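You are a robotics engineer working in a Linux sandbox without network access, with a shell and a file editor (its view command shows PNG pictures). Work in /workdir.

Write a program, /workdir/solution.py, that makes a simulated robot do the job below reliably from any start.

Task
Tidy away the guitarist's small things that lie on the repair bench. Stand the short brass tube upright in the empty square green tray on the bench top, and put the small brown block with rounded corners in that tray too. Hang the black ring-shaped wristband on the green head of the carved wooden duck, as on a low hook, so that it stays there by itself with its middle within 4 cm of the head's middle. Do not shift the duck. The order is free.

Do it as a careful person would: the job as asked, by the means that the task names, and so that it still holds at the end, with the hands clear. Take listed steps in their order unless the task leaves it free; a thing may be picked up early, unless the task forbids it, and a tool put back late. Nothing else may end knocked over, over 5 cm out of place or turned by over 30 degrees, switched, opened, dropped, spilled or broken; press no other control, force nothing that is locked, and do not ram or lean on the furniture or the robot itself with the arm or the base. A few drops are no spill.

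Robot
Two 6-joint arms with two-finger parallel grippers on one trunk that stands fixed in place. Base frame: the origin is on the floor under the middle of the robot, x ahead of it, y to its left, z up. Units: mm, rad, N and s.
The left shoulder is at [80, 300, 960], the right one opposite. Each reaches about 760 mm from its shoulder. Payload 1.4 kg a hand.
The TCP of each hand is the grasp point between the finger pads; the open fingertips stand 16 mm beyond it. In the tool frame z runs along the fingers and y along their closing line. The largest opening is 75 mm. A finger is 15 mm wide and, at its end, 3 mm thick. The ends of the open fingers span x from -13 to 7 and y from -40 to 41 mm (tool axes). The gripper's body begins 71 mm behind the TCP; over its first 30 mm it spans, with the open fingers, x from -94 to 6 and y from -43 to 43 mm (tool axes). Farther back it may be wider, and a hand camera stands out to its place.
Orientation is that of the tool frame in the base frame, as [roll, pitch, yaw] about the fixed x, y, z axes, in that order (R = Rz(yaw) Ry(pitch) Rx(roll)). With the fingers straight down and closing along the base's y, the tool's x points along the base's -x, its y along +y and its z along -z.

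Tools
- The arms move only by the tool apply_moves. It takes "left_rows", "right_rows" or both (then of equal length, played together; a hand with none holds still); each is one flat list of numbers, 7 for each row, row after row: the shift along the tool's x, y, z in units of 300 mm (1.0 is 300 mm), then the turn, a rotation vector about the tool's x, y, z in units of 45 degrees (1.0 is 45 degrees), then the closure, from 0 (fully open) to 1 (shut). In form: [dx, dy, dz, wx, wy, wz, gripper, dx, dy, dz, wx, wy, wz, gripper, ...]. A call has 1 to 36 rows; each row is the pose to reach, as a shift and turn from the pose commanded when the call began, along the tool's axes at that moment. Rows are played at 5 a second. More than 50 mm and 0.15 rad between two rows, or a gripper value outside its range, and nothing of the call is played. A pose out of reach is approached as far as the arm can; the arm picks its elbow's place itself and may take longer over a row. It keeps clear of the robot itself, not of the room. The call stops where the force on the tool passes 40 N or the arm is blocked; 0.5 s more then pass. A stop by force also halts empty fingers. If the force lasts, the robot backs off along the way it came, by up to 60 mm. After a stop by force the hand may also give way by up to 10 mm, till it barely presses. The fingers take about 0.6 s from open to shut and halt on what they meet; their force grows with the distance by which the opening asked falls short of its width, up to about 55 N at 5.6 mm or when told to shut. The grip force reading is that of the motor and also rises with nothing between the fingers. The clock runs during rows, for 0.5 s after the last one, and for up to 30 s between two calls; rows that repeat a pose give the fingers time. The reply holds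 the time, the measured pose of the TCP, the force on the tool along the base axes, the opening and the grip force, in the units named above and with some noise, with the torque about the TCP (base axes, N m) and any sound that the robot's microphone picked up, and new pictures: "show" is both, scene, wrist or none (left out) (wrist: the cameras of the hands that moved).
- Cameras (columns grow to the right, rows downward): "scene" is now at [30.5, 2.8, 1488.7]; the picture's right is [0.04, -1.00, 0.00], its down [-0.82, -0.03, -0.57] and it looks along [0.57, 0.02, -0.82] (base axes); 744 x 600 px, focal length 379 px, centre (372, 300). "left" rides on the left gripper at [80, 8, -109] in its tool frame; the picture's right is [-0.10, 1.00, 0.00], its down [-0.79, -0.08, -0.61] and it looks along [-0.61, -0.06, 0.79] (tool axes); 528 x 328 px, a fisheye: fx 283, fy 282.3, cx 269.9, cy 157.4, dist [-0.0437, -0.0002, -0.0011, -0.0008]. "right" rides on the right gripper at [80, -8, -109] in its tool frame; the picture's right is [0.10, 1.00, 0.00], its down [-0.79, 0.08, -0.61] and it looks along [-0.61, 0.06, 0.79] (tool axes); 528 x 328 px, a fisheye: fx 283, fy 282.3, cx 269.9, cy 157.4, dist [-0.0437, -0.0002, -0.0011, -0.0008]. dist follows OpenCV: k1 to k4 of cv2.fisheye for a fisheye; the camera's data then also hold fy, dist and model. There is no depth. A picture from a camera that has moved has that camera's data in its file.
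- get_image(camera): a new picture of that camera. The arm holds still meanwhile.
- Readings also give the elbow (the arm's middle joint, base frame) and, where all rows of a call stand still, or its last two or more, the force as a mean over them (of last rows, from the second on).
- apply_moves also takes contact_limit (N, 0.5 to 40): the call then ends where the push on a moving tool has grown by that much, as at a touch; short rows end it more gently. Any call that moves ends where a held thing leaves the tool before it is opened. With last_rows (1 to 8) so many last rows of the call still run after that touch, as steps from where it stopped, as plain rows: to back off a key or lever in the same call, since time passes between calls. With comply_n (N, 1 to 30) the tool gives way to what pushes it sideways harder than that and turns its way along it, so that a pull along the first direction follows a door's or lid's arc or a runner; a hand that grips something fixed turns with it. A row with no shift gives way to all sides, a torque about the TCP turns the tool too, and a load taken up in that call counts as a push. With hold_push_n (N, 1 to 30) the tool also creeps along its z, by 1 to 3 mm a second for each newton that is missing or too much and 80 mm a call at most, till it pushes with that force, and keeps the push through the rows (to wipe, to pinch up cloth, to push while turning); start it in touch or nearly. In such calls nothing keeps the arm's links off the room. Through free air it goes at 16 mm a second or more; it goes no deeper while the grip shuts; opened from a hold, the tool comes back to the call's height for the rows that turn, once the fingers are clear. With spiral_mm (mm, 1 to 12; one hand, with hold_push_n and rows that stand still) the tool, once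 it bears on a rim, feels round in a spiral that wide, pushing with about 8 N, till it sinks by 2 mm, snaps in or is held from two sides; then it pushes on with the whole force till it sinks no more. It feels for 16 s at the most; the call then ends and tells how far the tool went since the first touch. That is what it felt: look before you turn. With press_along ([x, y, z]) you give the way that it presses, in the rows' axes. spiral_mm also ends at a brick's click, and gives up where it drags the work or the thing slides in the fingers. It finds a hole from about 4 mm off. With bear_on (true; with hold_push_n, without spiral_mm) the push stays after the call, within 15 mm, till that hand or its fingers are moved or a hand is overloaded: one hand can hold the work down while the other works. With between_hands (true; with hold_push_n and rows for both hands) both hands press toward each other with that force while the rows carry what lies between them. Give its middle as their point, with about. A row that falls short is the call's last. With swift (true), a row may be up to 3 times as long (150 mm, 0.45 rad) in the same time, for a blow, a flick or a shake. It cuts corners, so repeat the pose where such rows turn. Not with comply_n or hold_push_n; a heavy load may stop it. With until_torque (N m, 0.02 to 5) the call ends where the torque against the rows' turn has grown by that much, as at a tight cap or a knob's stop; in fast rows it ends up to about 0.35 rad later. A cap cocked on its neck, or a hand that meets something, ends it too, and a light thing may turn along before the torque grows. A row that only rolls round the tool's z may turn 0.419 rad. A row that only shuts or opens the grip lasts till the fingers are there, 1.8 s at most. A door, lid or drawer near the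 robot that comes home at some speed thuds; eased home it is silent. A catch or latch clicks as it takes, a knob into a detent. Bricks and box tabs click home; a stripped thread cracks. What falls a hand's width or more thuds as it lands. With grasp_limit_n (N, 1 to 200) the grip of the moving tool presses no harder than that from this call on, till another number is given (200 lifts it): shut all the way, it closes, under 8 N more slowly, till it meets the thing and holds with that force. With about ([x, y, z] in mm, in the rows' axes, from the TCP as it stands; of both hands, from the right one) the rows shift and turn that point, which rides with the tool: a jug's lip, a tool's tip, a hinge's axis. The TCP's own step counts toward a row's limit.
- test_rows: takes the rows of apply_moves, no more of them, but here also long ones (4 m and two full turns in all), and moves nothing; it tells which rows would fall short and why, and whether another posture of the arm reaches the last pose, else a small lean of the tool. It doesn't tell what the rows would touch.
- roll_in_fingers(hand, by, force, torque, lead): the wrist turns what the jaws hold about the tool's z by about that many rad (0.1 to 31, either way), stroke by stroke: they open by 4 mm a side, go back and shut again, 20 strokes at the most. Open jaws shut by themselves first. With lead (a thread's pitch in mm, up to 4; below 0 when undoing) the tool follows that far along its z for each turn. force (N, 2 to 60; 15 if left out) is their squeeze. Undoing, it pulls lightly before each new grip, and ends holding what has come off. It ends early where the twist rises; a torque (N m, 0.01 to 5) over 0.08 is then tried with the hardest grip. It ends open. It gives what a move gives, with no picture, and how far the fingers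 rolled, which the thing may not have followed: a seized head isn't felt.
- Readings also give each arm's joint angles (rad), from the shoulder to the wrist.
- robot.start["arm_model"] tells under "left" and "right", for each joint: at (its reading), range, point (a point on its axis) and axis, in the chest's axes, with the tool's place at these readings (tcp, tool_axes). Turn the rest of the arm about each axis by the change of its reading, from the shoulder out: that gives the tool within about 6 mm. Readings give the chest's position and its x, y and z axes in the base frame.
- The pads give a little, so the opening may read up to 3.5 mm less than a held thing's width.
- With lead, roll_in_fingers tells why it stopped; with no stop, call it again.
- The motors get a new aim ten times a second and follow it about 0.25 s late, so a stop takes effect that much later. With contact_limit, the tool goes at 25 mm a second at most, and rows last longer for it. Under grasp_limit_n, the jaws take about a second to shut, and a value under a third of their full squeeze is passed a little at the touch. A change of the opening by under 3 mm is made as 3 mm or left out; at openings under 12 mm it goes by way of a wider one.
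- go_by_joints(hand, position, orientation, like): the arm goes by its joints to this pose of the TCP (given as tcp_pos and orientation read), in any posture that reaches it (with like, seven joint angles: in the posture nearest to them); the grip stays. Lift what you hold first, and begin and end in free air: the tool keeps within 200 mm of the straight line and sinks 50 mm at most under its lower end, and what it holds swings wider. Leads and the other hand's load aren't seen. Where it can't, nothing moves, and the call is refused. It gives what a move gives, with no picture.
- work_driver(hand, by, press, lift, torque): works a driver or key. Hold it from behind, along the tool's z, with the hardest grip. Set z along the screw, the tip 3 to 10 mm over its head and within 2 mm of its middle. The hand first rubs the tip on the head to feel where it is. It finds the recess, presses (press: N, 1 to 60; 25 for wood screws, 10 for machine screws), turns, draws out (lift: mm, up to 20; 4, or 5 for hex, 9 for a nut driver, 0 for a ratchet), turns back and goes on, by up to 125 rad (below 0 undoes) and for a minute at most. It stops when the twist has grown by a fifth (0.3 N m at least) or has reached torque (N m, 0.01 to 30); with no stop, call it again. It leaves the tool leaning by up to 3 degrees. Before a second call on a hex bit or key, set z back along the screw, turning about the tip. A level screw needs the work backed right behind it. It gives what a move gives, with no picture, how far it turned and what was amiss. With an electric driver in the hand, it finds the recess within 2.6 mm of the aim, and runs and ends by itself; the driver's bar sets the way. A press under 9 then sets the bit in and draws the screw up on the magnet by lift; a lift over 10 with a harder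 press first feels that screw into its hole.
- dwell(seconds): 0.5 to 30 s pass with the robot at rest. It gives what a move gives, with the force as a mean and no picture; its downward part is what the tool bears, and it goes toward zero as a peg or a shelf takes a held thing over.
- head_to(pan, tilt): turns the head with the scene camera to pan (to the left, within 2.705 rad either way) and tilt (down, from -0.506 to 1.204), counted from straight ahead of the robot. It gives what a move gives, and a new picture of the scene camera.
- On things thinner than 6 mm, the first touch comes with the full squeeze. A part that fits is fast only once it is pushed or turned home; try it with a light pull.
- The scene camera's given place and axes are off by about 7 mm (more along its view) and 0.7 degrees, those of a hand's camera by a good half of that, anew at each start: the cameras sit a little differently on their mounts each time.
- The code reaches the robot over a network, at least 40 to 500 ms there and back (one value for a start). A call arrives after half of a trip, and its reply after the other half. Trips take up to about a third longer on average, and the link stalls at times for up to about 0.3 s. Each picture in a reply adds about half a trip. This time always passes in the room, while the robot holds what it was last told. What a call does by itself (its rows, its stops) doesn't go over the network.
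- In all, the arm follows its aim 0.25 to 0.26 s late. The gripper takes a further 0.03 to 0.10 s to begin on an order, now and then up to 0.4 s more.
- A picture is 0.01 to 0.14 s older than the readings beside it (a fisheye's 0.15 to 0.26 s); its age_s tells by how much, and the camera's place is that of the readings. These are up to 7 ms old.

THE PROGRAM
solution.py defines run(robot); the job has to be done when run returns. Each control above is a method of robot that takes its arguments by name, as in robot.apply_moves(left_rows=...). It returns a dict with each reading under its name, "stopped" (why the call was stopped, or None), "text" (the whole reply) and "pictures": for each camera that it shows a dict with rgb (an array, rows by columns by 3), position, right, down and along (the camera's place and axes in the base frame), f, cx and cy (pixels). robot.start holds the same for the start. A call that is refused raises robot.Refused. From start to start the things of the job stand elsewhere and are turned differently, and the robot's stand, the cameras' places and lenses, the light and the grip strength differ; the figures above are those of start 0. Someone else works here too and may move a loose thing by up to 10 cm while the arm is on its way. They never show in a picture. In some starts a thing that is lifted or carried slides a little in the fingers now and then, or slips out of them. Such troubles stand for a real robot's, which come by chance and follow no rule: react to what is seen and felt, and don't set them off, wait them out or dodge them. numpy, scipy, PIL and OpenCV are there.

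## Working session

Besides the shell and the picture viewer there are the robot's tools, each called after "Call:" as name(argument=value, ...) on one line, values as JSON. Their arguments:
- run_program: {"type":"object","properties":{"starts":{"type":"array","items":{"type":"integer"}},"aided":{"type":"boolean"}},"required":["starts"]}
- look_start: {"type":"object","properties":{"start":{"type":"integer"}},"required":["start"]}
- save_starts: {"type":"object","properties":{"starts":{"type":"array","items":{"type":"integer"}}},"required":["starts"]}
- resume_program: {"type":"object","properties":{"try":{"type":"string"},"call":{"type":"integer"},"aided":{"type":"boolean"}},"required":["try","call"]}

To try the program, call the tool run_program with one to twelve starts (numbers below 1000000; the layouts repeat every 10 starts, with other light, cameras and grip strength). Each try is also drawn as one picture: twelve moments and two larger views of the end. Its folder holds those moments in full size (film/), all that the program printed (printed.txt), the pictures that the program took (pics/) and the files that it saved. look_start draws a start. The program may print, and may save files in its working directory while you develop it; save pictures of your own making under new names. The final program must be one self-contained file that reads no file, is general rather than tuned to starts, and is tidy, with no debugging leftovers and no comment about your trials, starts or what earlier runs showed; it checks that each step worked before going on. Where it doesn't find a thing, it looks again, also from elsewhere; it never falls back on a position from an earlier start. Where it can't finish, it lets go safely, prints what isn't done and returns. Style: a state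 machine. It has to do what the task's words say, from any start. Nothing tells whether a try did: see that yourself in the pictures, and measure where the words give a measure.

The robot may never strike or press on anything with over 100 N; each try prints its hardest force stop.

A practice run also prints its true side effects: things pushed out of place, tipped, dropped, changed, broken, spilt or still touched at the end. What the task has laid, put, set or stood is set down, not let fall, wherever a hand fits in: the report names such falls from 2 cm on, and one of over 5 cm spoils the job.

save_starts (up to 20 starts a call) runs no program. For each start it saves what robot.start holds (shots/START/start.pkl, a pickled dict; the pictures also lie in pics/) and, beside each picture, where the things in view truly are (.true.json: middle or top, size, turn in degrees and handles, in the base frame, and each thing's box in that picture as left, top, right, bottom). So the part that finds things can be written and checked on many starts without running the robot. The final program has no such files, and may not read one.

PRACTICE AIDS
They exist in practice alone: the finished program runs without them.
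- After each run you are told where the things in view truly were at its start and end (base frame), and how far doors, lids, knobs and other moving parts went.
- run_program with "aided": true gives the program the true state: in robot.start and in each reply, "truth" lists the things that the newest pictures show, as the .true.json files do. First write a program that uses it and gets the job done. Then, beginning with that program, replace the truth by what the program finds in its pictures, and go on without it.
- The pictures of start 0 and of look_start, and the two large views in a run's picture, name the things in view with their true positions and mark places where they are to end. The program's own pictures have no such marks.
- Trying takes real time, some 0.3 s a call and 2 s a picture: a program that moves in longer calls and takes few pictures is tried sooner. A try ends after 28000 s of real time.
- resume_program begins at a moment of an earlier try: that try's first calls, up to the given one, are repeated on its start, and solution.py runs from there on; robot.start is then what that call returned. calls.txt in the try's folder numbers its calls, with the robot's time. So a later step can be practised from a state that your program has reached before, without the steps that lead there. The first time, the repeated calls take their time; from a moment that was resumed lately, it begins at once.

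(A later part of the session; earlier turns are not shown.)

```bash
cd /workdir && wc -l src/*.py && cat src/a_geom.py src/b_shapes.py src/c_vision.py
```

```text
  112 src/a_geom.py
  114 src/b_shapes.py
  264 src/c_vision.py
  211 src/d_arm.py
  143 src/e_bench.py
  203 src/f_plan.py
  311 src/g_job.py
 1358 total
import cv2
import numpy as np
from scipy.ndimage import maximum_filter1d
from scipy.spatial import ConvexHull
from scipy.spatial.transform import Rotation

BENCH = 850.0
UP = np.array([0.0, 0.0, 1.0])
DEG = np.pi / 180
NOTHING = np.empty((0, 3))
DESTINATION = {"block": "tray", "tube": "tray", "band": "duck"}


# ---------------------------------------------------------------- geometry

def turn(vector):
    return Rotation.from_rotvec(vector).as_matrix()


def turn_vector(matrix):
    return Rotation.from_matrix(matrix).as_rotvec()


def orthonormal(axes):
    return Rotation.from_matrix(np.transpose(axes)).as_matrix()


def yawed(angle):
    return turn(np.multiply.outer(angle, UP))


def length(vectors):
    return np.linalg.norm(vectors, axis=-1)


def unit(vectors):
    return vectors / np.maximum(length(vectors), 1e-9)[..., None]


def ramp(value, low, high):
    return np.clip((value - low) / (high - low), 0, 1)


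def grid(*axes):
    return np.stack(np.meshgrid(*axes, indexing="ij"), -1).reshape(-1, len(axes)).astype(float)


def circle(radius, z, count=32):
    angle = np.arange(count) * 2 * np.pi / count
    return np.c_[radius * np.cos(angle), radius * np.sin(angle), np.full(count, float(z))]


def cylinder(radius, low, high, count=32):
    return np.r_[circle(radius, low, count), circle(radius, high, count)]


def ellipsoid(radii, count=24):
    levels = np.linspace(-np.pi / 2, np.pi / 2, count // 2 + 1)
    return np.concatenate([circle(np.cos(a), np.sin(a), count) for a in levels]) * radii


def rounded_box(low, high, radii):
    corners = grid(*zip(np.add(low, radii), np.subtract(high, radii)))
    return (corners[:, None] + ellipsoid(radii, 12)).reshape(-1, 3)


class Pose:
    def __init__(self, position, axes=np.eye(3)):
        self.p, self.R = np.array(position, float), np.array(axes, float)

    def __call__(self, points):
        return np.asarray(points) @ self.R.T + self.p

    def __matmul__(self, other):
        return Pose(self(other.p), self.R @ other.R)

    def inverse(self):
        return Pose(-self.p @ self.R, self.R.T)

    def shifted(self, shift):
        return Pose(self.p + shift, self.R)

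    def turned(self, vector):
        return Pose(self.p, turn(vector) @ self.R)

    def toward(self, other, share):
        return self.shifted(share * (other.p - self.p)).turned(share * turn_vector(other.R @ self.R.T))

    def gap(self, other):
        """Distance and angle to another pose."""
        return length(other.p - self.p), length(turn_vector(other.R @ self.R.T))


ORIGIN = Pose(np.zeros(3))


class Solid:
    """The convex hull of some points."""

    def __init__(self, points):
        planes = np.unique(ConvexHull(points).equations.round(3), axis=0)
        self.normals, self.offsets = planes[:, :3], planes[:, 3]

    def distance(self, points):
        return (points @ self.normals.T + self.offsets).max(-1)

    def hides(self, eye, points, margin):
        eye = eye[..., None, :]
        slope = (points - eye) @ self.normals.T + 1e-9
        cut = (margin - eye @ self.normals.T - self.offsets) / slope
        enters = np.where(slope < 0, cut, 0).max(-1)
        return enters < np.where(slope > 0, cut, 1).min(-1, initial=1)


# ---------------------------------------------------------------- shapes

class Part:
    """A convex piece of one colour. Its outline counts only where it lies within the parts
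    `within` and outside the parts `without`. A hole has the colour outside it. A part with a
    `face` shows only while the face's cosines to the vertical and to the camera pass `least`."""

    def __init__(self, colour, points, hole=False, within=(), without=(), face=None, least=None):
        self.colour, self.points = colour, np.asarray(points, float)
        self.hole, self.within, self.without, self.face, self.least = hole, within, without, face, least

    def shows(self, pose, eye):
        directions = np.array([UP, unit(eye - pose(self.points.mean(0)))])
        return self.face is None or (directions @ pose.R @ self.face > self.least).all()


class Shape:
    """A thing's parts (for outlines), probes (colour, points, weight; for coarse searches),
    solids (for hiding and clearance), rests (height of its origin, axes, yaws to try) and covers
    (which hide its own probes)."""

    def __init__(self, parts, probes=(), solids=(), rests=(), covers=()):
        self.parts, self.probes, self.rests = parts, probes, rests
        self.solids, self.covers = list(map(Solid, solids)), list(map(Solid, covers))
        self.corners = np.concatenate(solids) if solids else None


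def solid_probes(colour, points, margin=8.0):
    points = points[np.linspace(0, len(points) - 1, 23).astype(int)]
    middle = (points.min(0) + points.max(0)) / 2
    spokes = points - middle
    return [(colour, middle + np.r_[spokes * 0.75, spokes[::3] * 0.3], 1.0),
            (colour, points + margin * unit(spokes), -0.8)]


def rest(height, tip=(0, 0, 0), span=1, step=20):
    return height, turn(np.multiply(tip, DEG)), np.arange(0, span, step) * DEG


TUBE_RADIUS, TUBE_BORE, TUBE_LENGTH = 12.5, 9.7, 60.0
BLOCK_SIZE = np.array([50.0, 35.0, 30.0])
BAND_RADIUS, BAND_BORE, BAND_WIDTH = 33.9, 31.7, 14.0
BAND_MIDDLE, BAND_PINCH, TUBE_HOLD = 32.5, 4.0, 12.0
TRAY_INNER, TRAY_HEIGHT, TRAY_FLOOR = 60.0, 50.0, 3.0
HEAD_RADII, HEAD_HEIGHT = np.array([28.7, 19.2, 21.8]), 115.3

TUBE_SKIN = cylinder(TUBE_RADIUS, -TUBE_LENGTH / 2, TUBE_LENGTH / 2)
TUBE_ENDS = [Part(colour, circle(radius, end * TUBE_LENGTH / 2), colour == "brass", [0], [], end * UP, 0.25)
             for colour, radius in (("brass", TUBE_RADIUS + 0.3), ("black", TUBE_BORE)) for end in (1, -1)]
BLOCK_SKIN = rounded_box([-25, -17.5, -8.6], [25, 17.5, 15], [5.8, 5.8, 5.8])
FELT_SKIN = grid([-25, 25], [-17.5, 17.5], [-15, -8.6])
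FELT_FACE = grid([-15, 0, 15], [-9, 0, 9], [-17])
TRAY_SKIN = np.r_[rounded_box([-65.6, -65.6, 23], [65.6, 65.6, 23], [7.4, 7.4, 0]),
                  rounded_box([-63.2, -63.2, -25], [63.2, 63.2, -25], [7.4, 7.4, 0])]
TRAY_WALLS = [grid([TRAY_INNER + 1, 65], [-65, 65], [-25, 25]) @ yawed(a * DEG) for a in (0, 90, 180, 270)]
BAND_WALL = grid([BAND_BORE, BAND_RADIUS], [-8.8, 8.8], [-BAND_WIDTH / 2, BAND_WIDTH / 2])
HEAD_SKIN = ellipsoid(HEAD_RADII)
NECK_SKIN = cylinder(14.4, -50, -10, 16) + [3.6, 0, 0]
BILL_SKIN = np.r_[grid([-26], [-9.7, 9.7], [-8.5, -0.7]), grid([-61], [-9, 9], [-14.6, -12.5])]
BODY_SKIN = np.r_[grid([-28], [-15, 15], [-95, -65]), grid([15, 100], [-45, 45], [-100, -65]),
                  grid([5, 100], [-20, 20], [-HEAD_HEIGHT, -45]), grid([163], [-9, 9], [-42, -30])]

SHAPES = {
    "tray": Shape([Part("green", TRAY_SKIN)], solid_probes("green", TRAY_SKIN, 20), TRAY_WALLS,
                  [rest(TRAY_HEIGHT / 2, span=90, step=15)]),
    "duck": Shape(
        [Part("green", HEAD_SKIN, without=[1, 2]), Part("green", NECK_SKIN, without=[0, 2]),
         Part("ochre", BILL_SKIN, without=[0])],
        solid_probes("green", HEAD_SKIN) + [("ochre", grid([-56, -46, -36], [-4, 4], [-8]), 0.7),
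                                            ("reddish", grid([50, 75, 100], [-20, 0, 20], [-65]), 0.5)],
        [ellipsoid(HEAD_RADII, 12), NECK_SKIN, BILL_SKIN, BODY_SKIN], [rest(HEAD_HEIGHT, span=360)]),
    "band": Shape(
        [Part("black", cylinder(BAND_RADIUS, -BAND_WIDTH / 2, BAND_WIDTH / 2, 48)),
         Part("black", circle(BAND_BORE, BAND_WIDTH / 2, 48), hole=True, within=[2]),
         Part("black", circle(BAND_BORE, -BAND_WIDTH / 2, 48), hole=True, within=[1])],
        [("black", circle(BAND_BORE + 1, 0, 24), 1.0),
         ("black", np.r_[circle(48, 0, 16), circle(8, 0, 8)], -0.8)],
        [BAND_WALL @ yawed(a * DEG) for a in range(0, 360, 30)], [rest(BAND_WIDTH / 2)]),
    "block": Shape(
        [Part("brown", BLOCK_SKIN, without=[1]),
         Part("brown", FELT_SKIN, hole=True, within=[0], face=-UP, least=(-2, 0)),
         Part("felt", FELT_SKIN, without=[0], face=-UP, least=(-2, 0))],
        solid_probes("reddish", BLOCK_SKIN) + [("pale", FELT_FACE, 0.45), ("vivid", FELT_FACE, -0.8)],
        [grid(*np.outer(BLOCK_SIZE, np.linspace(-0.5, 0.5, 3)))],
        [rest(15, span=180), rest(17.5, (90, 0, 0), 360), rest(25, (0, 90, 0), 360), rest(15, (180, 0, 0), 180)],
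        [FELT_SKIN]),
    "tube": Shape([Part("brass", TUBE_SKIN, without=[1, 2])] + TUBE_ENDS, solid_probes("golden", TUBE_SKIN),
                  [np.concatenate([circle(TUBE_RADIUS, z, 12) for z in np.linspace(-0.5, 0.5, 4) * TUBE_LENGTH])],
                  [rest(TUBE_LENGTH / 2), rest(TUBE_RADIUS, (0, 90, 0), 180, 15)]),
}

OPEN = 75.0
USUAL_UP = np.array([-np.sin(35 * DEG), 0, -np.cos(35 * DEG)])
FINGER_TIP = np.array([[5.5, 0, 16], [5.5, 2.6, 16], [-5.3, 0, 16.3], [-16.5, 0, 4],
                       [-34.4, 0, -24.6], [8.4, 8.1, -24.6]])
FINGER = np.r_[FINGER_TIP, [[8.4, 22, -55], [8.4, 22, -70], [8.4, 0, -70], [-60, 0, -70]]]
PALM = grid([-94, 10], [-68, 68], [-57, -110])
FINGER_SOLID, PALM_SOLID = Solid(FINGER), Solid(PALM)
FINGER_EDGES = np.concatenate([np.linspace(*ends) for ends in (
    ([6, 0, 16], [8, 0, -55], 8), ([6, 3, 16], [8, 8, -20], 5), ([8, 10, -27], [8, 22, -55], 4),
    ([-6, 0, 16], [-18, 0, 3], 3), ([-6, 3, 16], [-18, 6, 3], 3), ([-23, 0, -5], [-55, 0, -55], 5),
    ([-23, 8, -5], [-55, 20, -55], 5))])
HAND_BODY = np.r_[grid([-94, -60, -26, 8], np.linspace(-60, 60, 5), [-60]), grid([-94, 8], [-60, 0, 60], [-100]),
                  grid([30, 55], [0], [-116]), ellipsoid([15, 23, 15], 8)[7:-7] + [86, 0, -116],
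                  np.concatenate([circle(35, z, 6) for z in (-140, -190, -240)]) - [44, 0, 0]]


def finger_poses(opening):
    return [Pose([0, side * opening / 2, 0], np.diag([1, side, 1])) for side in (1, -1)]


OPEN_TIPS = Shape([Part("grey", pose(FINGER_TIP)) for pose in finger_poses(OPEN)])


# ---------------------------------------------------------------- vision

# The ways that the tones (light, warm, yellow) may change from the surroundings into each colour.
CONTRASTS = {"green": [(-1.2, -5, 1)], "ochre": [(0.5, 1, 2.5)], "brass": [(0.3, -1, 4)], "brown": [(-2, 5, -2)],
             "black": [(-1.5, 0, 0)], "grey": [(-2, 0, 0)], "felt": [(2, -6, -4), (-2, -6, -4), (2, 2, 0)]}


def enclosed(points, polygon):
    """Which image points lie within a convex polygon."""
    edges = np.roll(polygon, -1, 0) - polygon
    spokes = points[:, None] - polygon
    sides = edges[:, 0] * spokes[..., 1] - edges[:, 1] * spokes[..., 0]
    return (sides >= 0).all(1) | (sides <= 0).all(1)


def sample(image, pixels):
    flat = pixels.reshape(-1, 2).astype(np.float32)
    padded = np.resize(flat, (len(flat) // 1024 + 1, 1024, 2))
    values = cv2.remap(image, padded, None, cv2.INTER_LINEAR).reshape(-1, *image.shape[2:])
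    return values[:len(flat)].reshape(*pixels.shape[:-1], *image.shape[2:])


def spread_of(distance, degrees):
    """The expected errors of a pose, along and about the three axes."""
    return np.repeat([distance, degrees * DEG], 3)


def camera_pose(picture):
    return Pose(picture["position"], orthonormal([picture["right"], picture["down"], picture["along"]]))


class Match:
    """A shape's pose in a picture, how well its visible outline lies on edges of its colour,
    and the share of the outline that is visible."""

    def __init__(self, pose, quality, visible):
        self.pose, self.quality, self.visible = pose, quality, visible


class View:
    """One picture with its camera, and how strongly each pixel has each thing's colour."""

    def __init__(self, picture, camera):
        self.camera = camera
        self.focal = np.array([picture["f"], picture.get("fy", picture["f"])])
        self.centre = np.array([picture["cx"], picture["cy"]]) - 0.5
        self.fisheye = picture.get("dist")
        rgb = picture["rgb"].astype(np.float32)
        self.light = 330 * (rgb / 255) ** 1.5
        self.tones = self.balanced(rgb)
        self.colours = self.classify()
        self.inside = np.ones(rgb.shape[:2], np.float32)
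        self.uncovered = self.inside.copy()
        self.screens = []

    def project(self, points, camera=None):
        local = (camera or self.camera).inverse()(points)
        if self.fisheye is None:
            return local[..., :2] / np.maximum(local[..., 2:], 1) * self.focal + self.centre
        angle = np.minimum(np.arctan2(length(local[..., :2]), local[..., 2]), 1.6)
        radius = angle * np.polyval([*self.fisheye[::-1], 1], angle ** 2)
        return unit(local[..., :2]) * radius[..., None] * self.focal + self.centre

    def balanced(self, rgb):
        """Each pixel's tones, counted from the bench's wood, which takes out light and cast."""
        smooth = cv2.GaussianBlur(rgb, (0, 0), 0.6) + 6
        red, green, blue = np.log(smooth).transpose(2, 0, 1)
        tones = np.dstack([np.log(smooth.mean(2)), red - green, green - blue])
        wood = sample(tones, self.project(grid(np.arange(430, 760, 6), np.arange(-400, 400, 6), [BENCH])))
        wood = wood[(abs(wood[:, 1] - 0.3) < 0.25) & (abs(wood[:, 2] - 0.45) < 0.35)]
        if len(wood) > 20:
            wood = np.median(wood[wood[:, 0] >= np.median(wood[:, 0])], axis=0)
        else:
            wood = np.array([5.0, 0.23, 0.38], np.float32)
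        return tones - wood

    def classify(self):
        """Outlines go by loose colours, which hold in shade and gloss; searches go by the strict
        ones: golden, reddish, pale for the block's felt in the light, and vivid for what is no felt."""
        light, warm, yellow = self.tones.transpose(2, 0, 1)
        brown = ramp(-light, 0.05, 0.25) * ramp(warm, -0.25, -0.1) * ramp(-abs(yellow - 0.05), -0.55, -0.35)
        reddish = brown * ramp(warm - yellow, 0.03, 0.16) * ramp(warm, -0.05, 0.05) * ramp(light, -1.9, -1.4)
        golden = ramp(yellow - 0.6 * warm + 0.2 * light, 0.07, 0.16) * ramp(warm, -0.25, -0.17)
        return {
            "green": ramp(-warm, 0.03, 0.18) * ramp(yellow - warm, 0, 0.15),
            "ochre": ramp(yellow, 0.15, 0.4) * ramp(warm, -0.1, 0) * ramp(light, -1.2, -0.8),
            "brass": ramp(yellow, 0.05, 0.2),
            "golden": np.maximum(ramp(yellow, 0.6, 0.85), golden),
            "brown": brown,
            "reddish": reddish,
            "wood": ramp(-length(self.tones * [0.4, 1, 0.7]), -0.25, -0.12),
            "vivid": np.maximum(reddish, ramp(yellow + 0.35 * light, -0.14, -0.06)),
            "pale": ramp(-abs(yellow + 0.23), -0.14, -0.08) * ramp(light, -0.2, 0),
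            "felt": ramp(-abs(warm + 0.07), -0.2, -0.13) * ramp(-yellow, -0.2, -0.1),
            "black": ramp(-light, 0.5, 1.2),
            "grey": ramp(-light, 0.3, 0.9),
        }

    def add_fingers(self, tool, opening):
        """Fingers hide what is behind them, and nothing black shows in front of them."""
        self.screens.append((PALM_SOLID, self.camera.inverse() @ tool))
        for pose in finger_poses(opening):
            self.screens.append((FINGER_SOLID, self.camera.inverse() @ tool @ pose))
            corners = cv2.convexHull(self.project((tool @ pose)(FINGER)).round().astype(np.int32))
            cv2.fillConvexPoly(self.uncovered, corners, 0)
            cv2.polylines(self.uncovered, [corners], True, 0, 4)
        self.colours["black"] *= self.uncovered

    def hidden(self, points, camera, others):
        screens = [(solid, camera @ pose) for solid, pose in self.screens]
        screens += [(solid, pose) for shape, pose in others for solid in shape.solids]
        hidden = np.zeros(len(points), bool)
        for solid, pose in screens:
            hidden |= solid.hides(pose.inverse()(camera.p), pose.inverse()(points), 1.0)
        return hidden

    def probe(self, shape, eye, pixels, hidden=lambda points: False):
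        """How well those probes that nothing hides meet their colours. The eye is in the shape's
        frame, and `pixels` takes points from there into the picture."""
        score = 0
        for colour, points, weight in shape.probes:
            seen = np.ones(len(points), bool) ^ hidden(points)
            for cover in shape.covers:
                seen = seen & ~cover.hides(eye, points, 1.0)
            shares = seen / np.maximum(seen.sum(-1, keepdims=True), 1)
            score = score + weight * (sample(self.colours[colour], pixels(points)) * shares).sum(-1)
        return score

    def likeness(self, shape, pose, others):
        return self.probe(shape, pose.inverse()(self.camera.p), lambda points: self.project(pose(points)),
                          lambda points: self.hidden(pose(points), self.camera, others))

    def aim(self, placed):
        """Turns the camera to where the probes of the placed shapes meet their colours best."""
        swing = np.arange(-13, 13.1, 0.65)
        swings = grid(swing, swing, np.linspace(-6, 6, 5)) * DEG
        turns, scores = turn(swings), np.zeros(len(swings))
        for shape, pose in placed:
            local = self.camera.inverse() @ pose
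            scores += self.probe(shape, local.inverse().p,
                                 lambda points: self.project(self.camera(local(points) @ turns)))
        self.camera = self.camera @ ORIGIN.turned(swings[scores.argmax()])

    def spots(self, shape, positions, rotations, others, count):
        """The positions, well apart, where the shape's probes meet their colours best."""
        colour, points, _ = shape.probes[0]
        placed = positions[:, None] + points[::4] @ rotations[0].T
        met = sample(cv2.dilate(self.colours[colour], np.ones((5, 5))), self.project(placed)) > 0.3
        met[met] = ~self.hidden(placed[met], self.camera, others)
        positions = positions[met.mean(1) > 0.15]
        if not len(positions):
            return
        scores = np.max([self.probe(shape, (self.camera.p - positions) @ R,
                                    lambda points: self.project(positions[:, None] + points @ R.T))
                         for R in rotations], axis=0)
        enough = max(0.1, 0.4 * scores.max())
        for _ in range(count):
            if scores.max() < enough:
                return
            spot = positions[scores.argmax()]
            scores[length(positions - spot) < 20] = 0
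            yield spot

    def outline(self, shape, pose, camera):
        """For each part: colour, points on its outline, and normals that leave the colour."""
        pixels = [self.project(pose(part.points), camera) for part in shape.parts]
        orders = [cv2.convexHull(each.astype(np.float32), returnPoints=False).ravel() for each in pixels]
        polygons = [each[order] for each, order in zip(pixels, orders)]
        showing = [part.shows(pose, camera.p) for part in shape.parts]
        for index in np.flatnonzero(showing):
            part, order, polygon = shape.parts[index], orders[index], polygons[index]
            edges = np.roll(polygon, -1, 0) - polygon
            lengths = length(edges) + 1e-9
            ends = np.cumsum(lengths)
            count = int(np.clip(ends[-1] / 2.5, 16, 150))
            along = (np.arange(count) + 0.5) / count * ends[-1]
            edge = np.searchsorted(ends, along)
            left = ((ends[edge] - along) / lengths[edge])[:, None]
            corners = part.points[order]
            points = corners[edge] * left + np.roll(corners, -1, 0)[edge] * (1 - left)
            at = polygon[edge] + edges[edge] * (1 - left)
            normals = unit(edges[edge][:, ::-1] * [1, -1])
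            normals *= np.sign(((at - polygon.mean(0)) * normals).sum()) * (-1 if part.hole else 1)
            keep = np.ones(count, bool)
            for other in part.within:
                keep &= enclosed(at, polygons[other])
            for other in part.without:
                keep &= ~(enclosed(at, polygons[other]) & showing[other])
            if keep.any():
                yield part.colour, points[keep], normals[keep]

    def edges(self, colour, at, normals, reach):
        """Along each normal: where the colour ends, how clearly, and whether that is in view."""
        steps = np.arange(-round(2 * reach) - 6, round(2 * reach) + 7) / 2
        pixels = at[:, None] + steps[:, None] * normals[:, None]
        coloured = cv2.blur(sample(self.colours[colour], pixels), (3, 1))
        tones = cv2.blur(sample(self.tones, pixels), (3, 1))
        change = ((tones[:, :-8] - tones[:, 8:]) @ np.transpose(CONTRASTS[colour])).max(-1)
        free = sample(self.uncovered if colour == "black" else self.inside, pixels)
        free = cv2.erode(free, np.ones((1, 9)))[:, 4:-4] > 0.99
        strength = coloured[:, :-8] * ramp(change, 0.2, 1) * free
        light = sample(self.light, pixels)
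        contrast = length(light[:, 2:-6] - light[:, 6:-2])
        steps = steps[4:-4]
        best = (strength * (contrast + 5) * np.exp(-0.5 * (steps / reach) ** 2)).argmax(1)
        weight = (strength > 0.02) * contrast ** 3 * (abs(steps - steps[best, None]) < 1.6) + 1e-9
        offset = (weight * steps).sum(1) / weight.sum(1)
        return offset, strength[np.arange(len(at)), best], free[:, len(steps) // 2]

    def trace(self, shape, pose, camera, others, reach):
        """Rows of outline point, normal, edge pixel and strength, and the match they make."""
        rows = [np.zeros((1, 10))]
        for colour, points, normals in self.outline(shape, pose, camera):
            at = self.project(pose(points), camera)
            offset, strength, free = self.edges(colour, at, normals, reach)
            rows.append(np.c_[points, normals, at + offset[:, None] * normals, strength, offset, free])
        rows = np.concatenate(rows)
        seen = (rows[:, 9] > 0) & ~self.hidden(pose(rows[:, :3]), camera, others)
        blur = max(1.5, self.focal[0] / length(pose.p - camera.p))
        facing = np.c_[np.ones(len(rows)), (rows[:, 3:5] @ circle(1, 0, 12)[:6, :2].T) ** 4][seen]
        support = (rows[seen, 7] * np.exp(-0.5 * (rows[seen, 8] / blur) ** 2)) @ facing / (facing.sum(0) + 1.5)
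        quality = (support[0] + support.min()) / 2
        return rows[seen, :8], Match(pose, quality, seen.mean())

    def fit(self, camera, items, camera_spread=np.zeros(6), others=(), rounds=6):
        """Moves the items (shape, pose, spread) and the camera till outlines lie on edges. Gives
        camera and matches."""
        spread = np.concatenate([camera_spread] + [each for _, _, each in items])
        free = np.flatnonzero(spread)
        starts = [camera] + [pose for _, pose, _ in items]
        change = np.zeros(len(spread))

        def poses(change):
            steps = (change * spread).reshape(-1, 2, 3)
            return [pose.shifted(shift).turned(angle) for pose, (shift, angle) in zip(starts, steps)]

        def traces(reaches):
            camera, *moved = poses(change)
            placed = [(item[0], pose) for item, pose in zip(items, moved)]
            return [self.trace(*each, camera, placed[:i] + placed[i + 1:] + list(others), reaches[i])
                    for i, each in enumerate(placed)]

        def misses(change, tables):
            camera, *moved = poses(change)
            return np.concatenate([((self.project(pose(rows[:, :3]), camera) - rows[:, 5:7]) * rows[:, 3:5]).sum(1)
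                                   for pose, rows in zip(moved, tables)])

        doubts = np.array([(each[0] + camera_spread[0]) / length(pose.p - camera.p) for _, pose, each in items])
        for reaches in np.geomspace(np.clip(1.2 * self.focal[0] * (doubts + camera_spread[3]), 4, 24), 2, rounds):
            tables = [rows for rows, _ in traces(reaches)]
            reach = np.repeat(reaches, [len(rows) for rows in tables])
            strength = np.concatenate(tables)[:, 7]
            miss = misses(change, tables)
            slope = np.array([misses(change + step, tables) - miss
                              for step in 1e-3 * np.eye(len(change))[free]]) * 1e3
            for _ in range(2):
                weight = strength / (1 + (miss / (0.4 * reach)) ** 2) / (0.6 * reach) ** 2
                step = np.linalg.solve((slope * weight) @ slope.T + np.eye(len(free)),
                                       slope @ (weight * miss) + change[free])
                change[free] -= step
                miss = miss - step @ slope
        return poses(change)[0], [match for _, match in traces(reaches)]
```

```bash
cd /workdir && cat src/d_arm.py src/e_bench.py
```

```text
# ---------------------------------------------------------------- arms

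BACKLASH = np.array([2.5, 13.5, 6.5, 4.5, 4.0, 4.0]) / 1000
FLAW_SPREAD = np.r_[np.array([0.7, 0.8, 0.9, 3, 2, 2.5]) * DEG, 10, 10, 3, spread_of(2, 0.3)]
FINE, ROUGH = 2.5, 7.0


class Trouble(Exception):
    """A step did not go as planned."""


def hand_axes(heading, lean):
    """The fingers lean from straight down towards the heading, and close across it."""
    return yawed(heading) @ turn([0, -lean, 0]) @ np.diag([-1.0, 1.0, -1.0])


def ahead(tool):
    """The level direction that a hand is heading in."""
    return unit(np.cross(tool.R[:, 1], UP))


def path(waypoints, pace):
    """Poses along straight lines through the waypoints, at most `pace` mm apart and turning as gently."""
    poses = waypoints[:1]
    for start, goal in zip(waypoints, waypoints[1:]):
        distance, angle = start.gap(goal)
        count = int(max(distance, 250 * angle) / pace) + 1
        poses += [start.toward(goal, step / count) for step in range(1, count + 1)]
    return poses


class Chain:
    """An arm's kinematics as its motors read it, for many postures at once."""

    def __init__(self, start, side):
        model, chest = start["arm_model"][side], np.array(start["chest position"])
        self.moving = np.ptp(model["range"], axis=1) > 0
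        self.zero, self.limits, points, axes = (
            np.array(model[key])[self.moving] for key in ("at", "range", "point", "axis"))
        self.points, self.axes = points + chest, unit(axes)
        self.tool = Pose(model["tcp"] + chest, orthonormal(model["tool_axes"]))

    def forward(self, angles):
        """The tool's positions and axes, and each joint's point and axis."""
        R, shift, points, axes = np.eye(3)[None].repeat(len(angles), 0), 0, [], []
        for point, axis, change in zip(self.points, self.axes, (angles - self.zero).T):
            points.append(R @ point + shift)
            axes.append(R @ axis)
            R = R @ turn(change[:, None] * axis)
            shift = points[-1] - R @ point
        return R @ self.tool.p + shift, R @ self.tool.R, np.stack(points, 1), np.stack(axes, 1)

    def poses(self, postures):
        return list(map(Pose, *self.forward(np.array(postures))[:2]))

    def solve(self, goals, start):
        """For each goal, the joint angles near the start that reach it, and how far they miss."""
        positions, rotations = np.array([g.p for g in goals]), np.array([g.R for g in goals])
        angles = np.tile(start, (len(goals), 1))
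        for _ in range(14):
            p, R, points, axes = self.forward(angles)
            miss = np.c_[(positions - p) / 200, turn_vector(rotations @ R.transpose(0, 2, 1))]
            slope = np.concatenate([np.cross(axes, p[:, None] - points) / 200, axes], 2)
            step = np.linalg.solve(slope @ slope.transpose(0, 2, 1) + 1e-3 * np.eye(6), slope @ miss[..., None])
            angles += step[..., 0] * 0.4 / np.maximum(0.4, abs(step).max(1))
        return angles, length(miss)

    def aims(self, aim, postures):
        """Friction holds each joint back behind its aim, so the aims for a path lead it by that
        much, the way that each joint turns. A joint that sticks keeps up to three times the lead."""
        lead = np.clip(self.solve([aim], postures[0])[0][0] - postures[0], -3 * BACKLASH, 3 * BACKLASH)
        low, high, aims = np.minimum(lead, -BACKLASH), np.maximum(lead, BACKLASH), []
        for before, posture in zip(postures, postures[1:]):
            lead = np.clip(lead + 10 * (posture - before), low, high)
            aims.append(np.clip(posture + lead, *(self.limits + [0.01, -0.01]).T))
        return self.poses(aims)


class Arm:
    """One hand. `aim` is the tool as commanded, `reading` as read, and `tool` as it truly stands.
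    `flaws` tell the last two apart: an offset of each joint, a shift of the whole arm, and a pose
    in the tool frame. `mount` is the camera and `grip` the held thing, both in the tool frame."""

    def __init__(self, robot, side):
        self.robot, self.side = robot, side
        self.outward = 1 if side == "left" else -1
        self.chain = Chain(robot.start, side)
        self.flaws, self.covariance = np.zeros(15), np.diag(FLAW_SPREAD ** 2)
        self.closure, self.held, self.grip, self.held_width = 0.0, None, None, 0.0
        self.note(robot.start)
        self.aim, self.sighted, self.mount = self.reading, self.reading, None

    def note(self, reply):
        axes = Rotation.from_euler("xyz", reply[f"{self.side}_orientation"]).as_matrix()
        self.reading = Pose(reply[f"{self.side}_tcp_pos"], axes)
        self.opening = reply[f"{self.side}_grip_width"]
        angles = np.array(reply[f"{self.side}_joint angles"])[self.chain.moving]
        self.angles = self.chain.solve([self.reading], angles)[0][0]

    @property
    def slack(self):
        return Pose(self.flaws[9:12], turn(self.flaws[12:]))

    def tools(self, postures):
        return [pose.shifted(self.flaws[6:9]) @ self.slack for pose in self.chain.poses(postures + self.flaws[:6])]

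    @property
    def tool(self):
        return self.tools(self.angles[None])[0]

    @property
    def slipped(self):
        return self.held is not None and self.opening < 0.45 * self.held_width

    @property
    def load(self):
        return self.grip(SHAPES[self.held].corners) if self.held else NOTHING

    def heading(self, point):
        x, y, _ = point - self.chain.points[0]
        return np.arctan2(y, x)

    def postures(self, goals):
        """The joints' readings with the tool truly at each goal, and how far they miss."""
        unslack = self.slack.inverse()
        angles, miss = self.chain.solve([goal.shifted(-self.flaws[6:9]) @ unslack for goal in goals], self.chain.zero)
        return angles - self.flaws[:6], miss

    def spare(self, goals):
        """For each goal, how far the joints stay from their limits and from a stretched elbow;
        negative where it is out of reach."""
        angles, miss = self.postures(goals)
        spare = np.minimum(angles - self.chain.limits[:, 0], self.chain.limits[:, 1] - angles)
        spare[:, 2] = (angles[:, 2] - 0.4) / 2
        return spare.min(1) - 10 * miss

    def bulk(self):
        """Solids round the links and the hand, with room to spare."""
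        ball, tool = ellipsoid([1, 1, 1], 8), self.tool
        shoulder, elbow, wrist, hand = self.chain.forward(self.angles[None])[2][0, 1:5]
        fingers = [pose(FINGER) for pose in finger_poses(OPEN + 20)]
        pieces = ([shoulder + 60 * ball, elbow + 95 * ball], [elbow + 95 * ball, wrist + 55 * ball],
                  [wrist + 55 * ball, hand + 65 * ball, tool(PALM)],
                  [tool(points) for points in [PALM, 45 * ball, self.load, *fingers]],
                  [tool(25 * ball + [x, 0, -116]) for x in (0, 90)])
        return [Solid(np.concatenate(piece)) for piece in pieces]

    def doubt(self):
        """The spread of the camera's pose, which grows with the way since the last sighting."""
        distance, angle = self.sighted.gap(self.reading)
        way = min(distance + 3 * angle / DEG, 450)
        return spread_of(1 + 0.015 * way, 0.2 + 0.004 * way)

    def sight(self, camera):
        """Shares out among the flaws, as a Kalman filter does, where the camera truly is."""
        seen = camera @ self.mount.inverse()
        p, R, points, axes = (each[0] for each in self.chain.forward(self.angles[None] + self.flaws[:6]))
        slope = np.c_[np.c_[np.cross(axes, p - points), axes].T, np.eye(6, 3), np.kron(np.eye(2), R)]
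        self.covariance[9:, 9:] += np.diag((spread_of(1, 0.15) + 0.2 * self.doubt()) ** 2)
        gain = self.covariance @ slope.T @ np.linalg.inv(slope @ self.covariance @ slope.T)
        self.covariance -= gain @ slope @ self.covariance
        for _ in range(3):
            self.flaws += gain @ np.r_[seen.p - self.tool.p, turn_vector(seen.R @ self.tool.R.T)]
        self.sighted = self.reading

    def play(self, aims, **options):
        steps = [self.aim.inverse() @ aim for aim in aims]
        rows = [float(x) for step in steps for x in (*step.p / 300, *turn_vector(step.R) / (45 * DEG), self.closure)]
        reply = self.robot.apply_moves(**{f"{self.side}_rows": rows}, **options)
        self.note(reply)
        stopped = reply["stopped"] or ("out of reach" in reply["text"] and "a row is out of reach")
        self.aim = self.reading if stopped else aims[-1]
        if self.slipped:
            raise Trouble(f"the {self.held} slipped out of the fingers")
        if stopped:
            raise Trouble(f"the {self.side} hand was stopped: {stopped}")
        return reply

    def move(self, goals, pace):
        """Goes through the goals on straight lines, at most `pace` mm a row."""
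        aims = self.chain.aims(self.aim, self.postures(path([self.tool] + goals, pace))[0])
        aims = path([self.aim] + aims + aims[-1:], 35)[1:]
        for first in range(0, len(aims), 36):
            self.play(aims[first:first + 36])

    def go(self, goal, tolerance):
        """Closes in on the goal till the readings agree."""
        for _ in range(3):
            distance, angle = self.tool.gap(goal)
            if distance > tolerance or angle > 0.008 * tolerance:
                self.move([goal], 3.5 * tolerance)
        if self.tool.gap(goal)[0] > tolerance + 6:
            raise Trouble(f"the {self.side} hand does not get to its place")

    def lower(self, goal):
        """Lowers the held thing in short steps, till it is at the goal or comes to rest sooner.
        The soft joints bear only lightly on it."""
        heights = [np.inf, np.inf, self.tool.p[2]]
        while goal.p[2] + 1 < heights[-1] < heights[-3] - 3:
            share = min(1, 14 / (heights[-1] - goal.p[2] + 2))
            self.move([self.tool.toward(goal.shifted(-2 * UP), share)], 6)
            heights.append(self.tool.p[2])

    def set_opening(self, opening, **options):
        self.closure = float(1 - min(opening, OPEN) / OPEN)
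        self.play([self.aim] * 5, **options)

    def pictures(self, show):
        return self.play([self.aim], show=show)["pictures"]


# ---------------------------------------------------------------- the bench

GONE, SEEN, HELD, SURE = 0.2, 0.3, 0.4, 0.5


def hanging(roll, pitch=30, height=-12):
    """A pose of the band round the duck's head; it usually rests on the bill, its back down."""
    return Pose([-2, -0.2 * roll, height], turn(np.array([roll, pitch, 0]) * DEG))


class Bench:
    """Where the things are. A lost thing keeps its last pose as an obstacle till it is found."""

    def __init__(self):
        self.poses, self.lost, self.front = {}, set(SHAPES), None

    def placed(self, but=()):
        return [(SHAPES[name], pose) for name, pose in self.poses.items() if name not in but]

    def ground(self, points):
        if "tray" not in self.poses:
            return BENCH
        return BENCH + TRAY_FLOOR * (abs(self.poses["tray"].inverse()(points)[..., :2]).max(-1) < TRAY_INNER)

    def clearance(self, clouds, but=()):
        """For each cloud of points, its distance from the things, up to 50 mm."""
        room = np.full(clouds.shape[:-1], 50.0)
        for shape, pose in self.placed(but):
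            local = pose.inverse()(clouds)
            near = ((local > shape.corners.min(0) - 50) & (local < shape.corners.max(0) + 50)).all(-1)
            room[near] = np.min([room[near]] + [solid.distance(local[near]) for solid in shape.solids], axis=0)
        return room.min(-1)

    def overlaps(self, shape, pose, but):
        """Whether a shape would reach deep into one of the things, or one of them into it."""
        corners = np.concatenate([NOTHING] + [place(other.corners) for other, place in self.placed(but)])
        depths = [solid.distance(pose.inverse()(corners)).min(initial=0) for solid in shape.solids]
        return min(self.clearance(pose(shape.probes[0][1]), but), *depths) < -8

    def done(self, name):
        if self.lost & {name, DESTINATION[name]} or name not in self.poses:
            return False
        pose = self.poses[name]
        if name == "band":
            local = self.poses["duck"].inverse() @ pose
            return length(local.p) < 30 and abs(local.p[:2]).max() < 20
        return self.ground(pose.p) > BENCH and (name == "block" or abs(pose.R[2, 2]) > 0.98)

    def find_front(self, view):
        """The top begins at the first row across it that is mostly wood."""
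        rows = np.arange(320, 520, 6)
        wood = sample(view.colours["wood"], view.project(grid(rows, np.arange(-220, 220, 5), [BENCH])))
        self.front = rows[(wood.reshape(len(rows), -1).mean(1) > 0.6).argmax()]

    @staticmethod
    def spread(name, pose, distance):
        """How far a thing may be from its pose: one that rests only slides and turns."""
        if name == "band" and pose.p[2] > BENCH + 2 * BAND_WIDTH:
            return spread_of(min(distance, 4), 11)
        is_round = name in ("band", "tube") and abs(pose.R[2, 2]) > 0.9
        return np.array([distance, distance, 0, 0, 0, 0 if is_round else 0.025 * distance])

    def guesses(self, view, name, nearby):
        """Lists of poses that a thing may have in a picture, the likeliest list first. Places
        that the camera sees at a flat angle are left out."""
        shape = SHAPES[name]
        places = grid(self.front + np.arange(0, 310, 4), np.arange(-480, 480, 4), [BENCH])
        places = places[unit(view.camera.p - places)[:, 2] > 0.45]
        if nearby:
            places = places[length((places - self.poses[name].p)[:, :2]) < 40]
        places[:, 2] = BENCH if name in ("tray", "duck") else self.ground(places)
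        for height, axes, yaws in shape.rests:
            rotations = yawed(yaws) @ axes
            spots = view.spots(shape, places + height * UP, rotations, self.placed(self.lost | {name}), 4)
            yield [Pose(spot, R) for spot in spots for R in rotations]
        if name == "band" and "duck" not in self.lost:
            yield [self.poses["duck"] @ hanging(roll, *lie)
                   for roll in (-20, 0, 20) for lie in ((30, -12), (20, 0), (-15, 8))]

    def search(self, view, name, nearby=False):
        """The best match of a thing anywhere in a picture, or near its last place."""
        shape, but = SHAPES[name], self.lost | {name}
        best, handicap = Match(None, 0, 0), 0
        for poses in self.guesses(view, name, nearby):
            for pose in poses:
                item = shape, pose, self.spread(name, pose, 12)
                _, (match,) = view.fit(view.camera, [item], others=self.placed(but), rounds=4)
                match.quality *= ramp(view.likeness(shape, match.pose, self.placed(but)), 0.25, 0.55)
                if (match.quality > best.quality + handicap and match.visible > 0.3
                        and not self.overlaps(shape, match.pose, but)):
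                    best, handicap = match, 0
            if best.quality > 0.75:
                break
            handicap = 0.05
        return best

    def match(self, view, camera_spread, distances):
        """Fits the camera and the things to a picture; `distances` tells how far some things may
        be off. Gives camera and matches."""
        items = {name: (SHAPES[name], pose, self.spread(name, pose, distances.get(name, 2)))
                 for name, pose in self.poses.items() if name not in self.lost}
        if not items:
            return view.camera, {}
        camera, matches = view.fit(view.camera, list(items.values()), camera_spread)
        return camera, dict(zip(items, matches))

    def check(self, view, camera_spread, distances):
        """The same, but things that are clearly not at their places count as lost."""
        camera, matches = self.match(view, camera_spread, distances)
        gone = {name for name, match in matches.items() if match.visible > 0.5 and match.quality < GONE}
        self.lost |= gone
        return self.check(view, camera_spread, distances) if gone else (camera, matches)

    def track(self, view, camera_spread, distances):
        """Brings the view's camera and the things' poses up to date. Gives the matches taken."""
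        view.camera, matches = self.check(view, camera_spread, distances)
        shown = {name: match for name, match in matches.items()
                 if match.visible > 0.2 and match.quality > (SEEN if name in distances else SURE)}
        self.poses.update({name: match.pose for name, match in shown.items()})
        return shown

    def seek(self, view, name, least, nearby=False):
        """Moves a thing to its best match in the picture, if that is good enough."""
        match = self.search(view, name, nearby)
        if match.quality > least:
            self.poses[name] = match.pose
            self.lost.discard(name)
        return match.quality > least

    def explore(self, view, camera_spread, wanted):
        """Searches the whole picture for those wanted things that tracking is not sure of."""
        distances = dict.fromkeys(wanted, 8)
        _, matches = self.check(view, camera_spread, distances)
        self.track(view, camera_spread, distances)
        for name in [name for name in SHAPES if name in wanted]:
            here = matches.get(name, Match(None, 0, 0))
            if here.quality < SURE + 0.1 or here.visible < 0.3:
                least = SURE - 0.05 if name in self.lost else max(SURE, here.quality + 0.1)
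                if not self.seek(view, name, least) and here.quality < SEEN + 0.05 and here.visible > 0.3:
                    self.lost.add(name)
        return self.track(view, camera_spread, distances)
```

```bash
cd /workdir && cat src/f_plan.py
```

```text
# ---------------------------------------------------------------- planning

class Plan:
    """Tool poses to go through, the thing that they relate to, the width to hold, and the
    fingers' opening before or after the hold."""

    def __init__(self, stations, anchor, width, margin, risk, kind=None):
        self.stations, self.anchor, self.risk, self.kind = stations, anchor, risk, kind
        self.width, self.opening = width, min(OPEN, width + margin)


def between(stations, steps):
    return [a.toward(b, i / steps) for a, b in zip(stations, stations[1:]) for i in range(steps)] + stations[-1:]


def levelled(axes, up):
    """The axes turned the shortest way that makes their direction `up` point up."""
    now = axes @ up
    return turn(unit(np.cross(now, UP)) * np.arccos(np.clip(now[2], -1, 1))) @ axes


def nearest_axis(axes, direction):
    both = np.r_[axes, -axes]
    return both[(both @ direction).argmax()]


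def cheapest_way(costs, changes):
    """One column for each row of costs, with the least sum; `changes` is the cost between columns."""
    total, origins = costs[0], []
    for row in costs[1:]:
        options = total[:, None] + changes
        origins.append(options.argmin(0))
        total = options.min(0) + row
    choices = [total.argmin()]
    for origin in origins[::-1]:
        choices.append(origin[choices[-1]])
    return choices[::-1]


def lies(name, pose):
    return name == "tube" and abs(pose.R[2, 2]) < 0.7


class Planner:
    """Tries many ways for a hand, and rates each by its nearness to things, to joint limits and
    to the ends of plans that have failed."""

    def __init__(self, bench, arms):
        self.bench, self.arms, self.failures = bench, arms, []

    def risks(self, arm, paths, opening, load=NOTHING, but=(), scale=6.0, least_spare=0.02):
        """One number for each path of tool poses; infinite where it is blocked or out of reach."""
        spare = arm.spare([pose for path in paths for pose in path]).reshape(len(paths), -1).min(1)
        risks, fit = np.full(len(paths), np.inf), np.flatnonzero(spare > least_spare)
        if len(fit):
            hand = np.concatenate([HAND_BODY] + [pose(FINGER_EDGES) for pose in finger_poses(opening)])
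            clouds = np.array([[pose(np.r_[hand, load]) for pose in paths[i]] for i in fit])
            room = self.bench.clearance(clouds, but).min(1)
            heights = clouds[:, :, :len(hand), 2].min(1) - BENCH
            body = heights[:, :len(HAND_BODY)].min(1)
            risk = np.exp(-room / scale) + 0.5 * np.exp(-body / 5) + 0.5 * np.exp(-spare[fit] / 0.08)
            risks[fit] = np.where((room > 3) & (body > 2) & (heights.min(1) > 0), risk, np.inf)
        return risks

    def rated(self, arm, plans, load=NOTHING, but=()):
        """The plans that can be done, the safest first."""
        for opening in {plan.opening for plan in plans}:
            group = [plan for plan in plans if plan.opening == opening]
            paths = [between(plan.stations, 2) for plan in group]
            for plan, risk in zip(group, self.risks(arm, paths, opening, load, but)):
                plan.risk += risk
        plans = [plan for plan in plans if plan.risk < np.inf]
        for plan in plans:
            for distance, angle in map(plan.stations[-1].gap, self.failures):
                plan.risk += 0.3 * np.exp(-distance / 25 - angle / 0.3)
        return sorted(plans, key=lambda plan: plan.risk)

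    def route(self, arm, goal):
        """Waypoints from above the hand to above the goal, straight or else as the joints turn.
        An empty hand goes high. A load stays low, where a slip does least harm, as long as it is
        known where everything is; it clears the things even if it slides down in the fingers."""
        def raised(pose, level):
            rise, across = level - pose.p[2], yawed(arm.heading(pose.p))[:, 1]
            return pose.shifted(rise * UP).turned(-0.15 * DEG * max(0, rise) * across)

        start, low = arm.tool, arm.held and not self.bench.lost
        load = np.r_[arm.load, arm.load - 22 * start.R[2]]
        least_spare = min(0.02, arm.spare([start, goal]).min() - 0.04)
        ends = np.array([start.p[2], goal.p[2]])
        levels = np.unique(np.maximum(np.r_[ends, BENCH + np.arange(70, 191, 12)], ends.min()))
        rises = levels - levels[:, None]
        by_joints = arm.tools(np.linspace(arm.angles, arm.postures([goal])[0][0], 20))
        for way in path([start, goal], 20), path(by_joints, 20):
            paths = [[raised(pose, level)] for pose in way for level in levels]
            risks = self.risks(arm, paths, arm.opening, load, (), 9, least_spare).reshape(len(way), -1)
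            costs = maximum_filter1d(risks, 3, axis=0) + levels / (300 if low else -350)
            costs[[0, -1]] += np.where(levels < ends[:, None], np.inf, 0)
            if (costs.min(1) < np.inf).all():
                choices = cheapest_way(costs, rises ** 2 / 3e4 + np.maximum(0, -rises) / 40)
                return [raised(pose, level) for pose, level in zip(way, levels[choices])]
        raise Trouble(f"there is no free way for the {arm.side} hand")

    def holds(self, arm, name):
        """Ways to take a thing: its kind, heading, the point between the pads and the width there."""
        pose = self.bench.poses[name]
        headings = arm.heading(pose.p) + np.arange(-75, 76, 15) * DEG
        if name == "band":
            for heading in headings:
                for side in (-1, 1):
                    yield side, heading, pose.p + side * BAND_MIDDLE * yawed(heading)[:, 1], BAND_PINCH
        elif name == "tube" and not lies(name, pose):
            for heading in headings:
                yield 0, heading, pose.p + TUBE_HOLD * UP, 2 * TUBE_RADIUS
        else:
            for index, width in enumerate(np.ptp(SHAPES[name].corners, axis=0).round()):
                for side in (-1, 1) if abs(pose.R[2, index]) < 0.5 else ():
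                    forward = side * unit(np.cross(pose.R[:, index], UP))
                    offset = TUBE_HOLD if name == "tube" and index < 2 else 0
                    yield (index, side), np.arctan2(forward[1], forward[0]), pose.p + offset * forward, width

    def picks(self, arm, name):
        """The safest pick for each kind of hold and each lean of the hand; leaning back, it can
        stand up a lying tube. The duck, which must not be shifted, gets a wide berth."""
        plans, pose, duck = [], self.bench.poses[name], self.bench.poses.get("duck", ORIGIN)
        lowest = 0.7 * self.bench.ground(pose.p) + 0.3 * pose.p[2]
        for kind, heading, point, width in self.holds(arm, name):
            for lean in [*range(0, 62, 4), *([-32, -36, -40] if lies(name, pose) else [])]:
                axes = hand_axes(heading, lean * DEG)
                tips = (point + FINGER_EDGES @ axes.T)[:, 2].min()
                back = -axes[:, 2] * [1, 1, 0]
                tool = Pose(point + max(0, lowest - tips) * (UP + 0.8 * back), axes)
                stations = [tool.shifted(70 * UP + 45 * back), tool.shifted(25 * UP), tool]
                risk = 0.2 * (1 - np.cos(heading - arm.heading(point)))
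                risk += 0.3 * ramp(-length(tool(PALM.mean(0)) - duck.p), -260, -100)
                plans += [Plan(stations, name, width, margin, risk, (kind, lean)) for margin in (30, 14)]
        return list({plan.kind: plan for plan in self.rated(arm, plans)[::-1]}.values())

    def settings(self, arm, name, grip, up, spots, swings):
        """Tool poses that rest the held thing on the spots, with its direction `up` pointing up."""
        level = levelled(hand_axes(0, np.arctan2(-up[0], -up[2])), up)
        depth = (grip(SHAPES[name].corners) @ up).min()
        for spot in spots:
            for swing in swings:
                axes = yawed(arm.heading(spot) + swing * DEG) @ level
                yield Pose((spot - axes @ grip.p) * [1, 1, 0] + (self.bench.ground(spot) - depth) * UP, axes)

    def into_tray(self, arm, name, grip, width):
        """The first thing leaves room for the second: the block on the far side, the tube in a corner."""
        tray, plans = self.bench.poses["tray"], []
        first = not any(self.bench.done(other) for other in ("block", "tube"))
        up = nearest_axis(grip.R.T[2:] if name == "tube" else grip.R.T, USUAL_UP)
        steps = [-33, -23, 0, 23, 33] if name == "tube" else [-30, -17, 0, 17, 30]
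        for tool in self.settings(arm, name, grip, up, tray(grid(steps, steps, [0])), (-30, -15, 0, 15, 30)):
            stations, spoke = [tool.shifted(rise * UP) for rise in (TRAY_HEIGHT + 25, 26, 0)], tool(grip.p) - tray.p
            crowding = 0.02 * (47 - length(spoke[:2])) if name == "tube" else 0.006 * (40 - spoke @ ahead(tool))
            plans += [Plan(stations, "tray", width, margin, first * crowding + 1 / margin) for margin in (20, 10)]
        return self.rated(arm, plans, grip(SHAPES[name].corners), [name])

    def onto_duck(self, arm, name, grip, width):
        """The band is lowered along its axis, its back first, till its front meets the bill."""
        plans = []
        upright = grip if grip.R[:, 2] @ USUAL_UP > 0 else grip @ ORIGIN.turned([np.pi, 0, 0])
        across = np.arctan2(-upright.R[1, 0], upright.R[1, 1])
        for tilt in range(0, 27, 2):
            slope = self.bench.poses["duck"] @ Pose([2, 0, 0], turn([0, tilt * DEG, 0]))
            for swing in range(-45, 46, 15):
                hand = ORIGIN.turned((swing * DEG - across) * UP) @ upright.inverse()
                stations = [slope @ hand.shifted([0, 2.5 * np.sign(hand.p[1]), height])
                            for height in (46, 28, 5 - 0.45 * tilt)]
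                plans.append(Plan(stations, "duck", BAND_PINCH, 9, 0.03 * (26 - tilt)))
        return self.rated(arm, plans, but=[name])

    def onto_bench(self, arm, name, grip, width):
        """A free place from which the arm nearest to the thing's destination can take it well."""
        destination = self.bench.poses.get(DESTINATION[name], arm.tool).p
        finisher = min(self.arms, key=lambda each: length(each.chain.points[0] - destination))
        up, plans = nearest_axis(grip.R.T, USUAL_UP), []
        spots = grid(range(self.bench.front + 45, 600, 40), range(-330, 340, 55), [BENCH])
        for tool in self.settings(arm, name, grip, up, spots, range(-90, 91, 30)):
            pose = tool @ grip
            spoke = (pose.p - finisher.chain.points[0]) * [1, 1, 0]
            awkward = ((length(spoke) - 420) / 200) ** 2 + lies(name, pose) * 2 * (unit(spoke) @ pose.R[:, 2]) ** 2
            awkward += np.exp(-self.bench.clearance(pose.p[None] + 20 * UP, [name]) / 25) + (arm is not finisher)
            if self.bench.ground(pose.p) == BENCH:
                plans.append(Plan([tool.shifted(rise * UP) for rise in (60, 30, 0)], None, width, 16, awkward))
        return self.rated(arm, plans, grip(SHAPES[name].corners), [name])

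    def places(self, arm, name, grip, width, direct):
        method = self.onto_bench if not direct else self.onto_duck if name == "band" else self.into_tray
        return method(arm, name, grip, width)

    def transfer(self, name, direct):
        """The pick that, with its best place, is the safest way to move a thing: risk, arm, pick."""
        best = np.inf, None, None
        picks = [(arm, pick) for arm in self.arms for pick in self.picks(arm, name)]
        for arm, pick in sorted(picks, key=lambda each: each[1].risk):
            if pick.risk < best[0] - 0.1:
                grip = pick.stations[-1].inverse() @ self.bench.poses[name]
                for place in self.places(arm, name, grip, pick.width, direct)[:1]:
                    best = min(best, (pick.risk + place.risk, arm, pick), key=lambda each: each[0])
        return best
```

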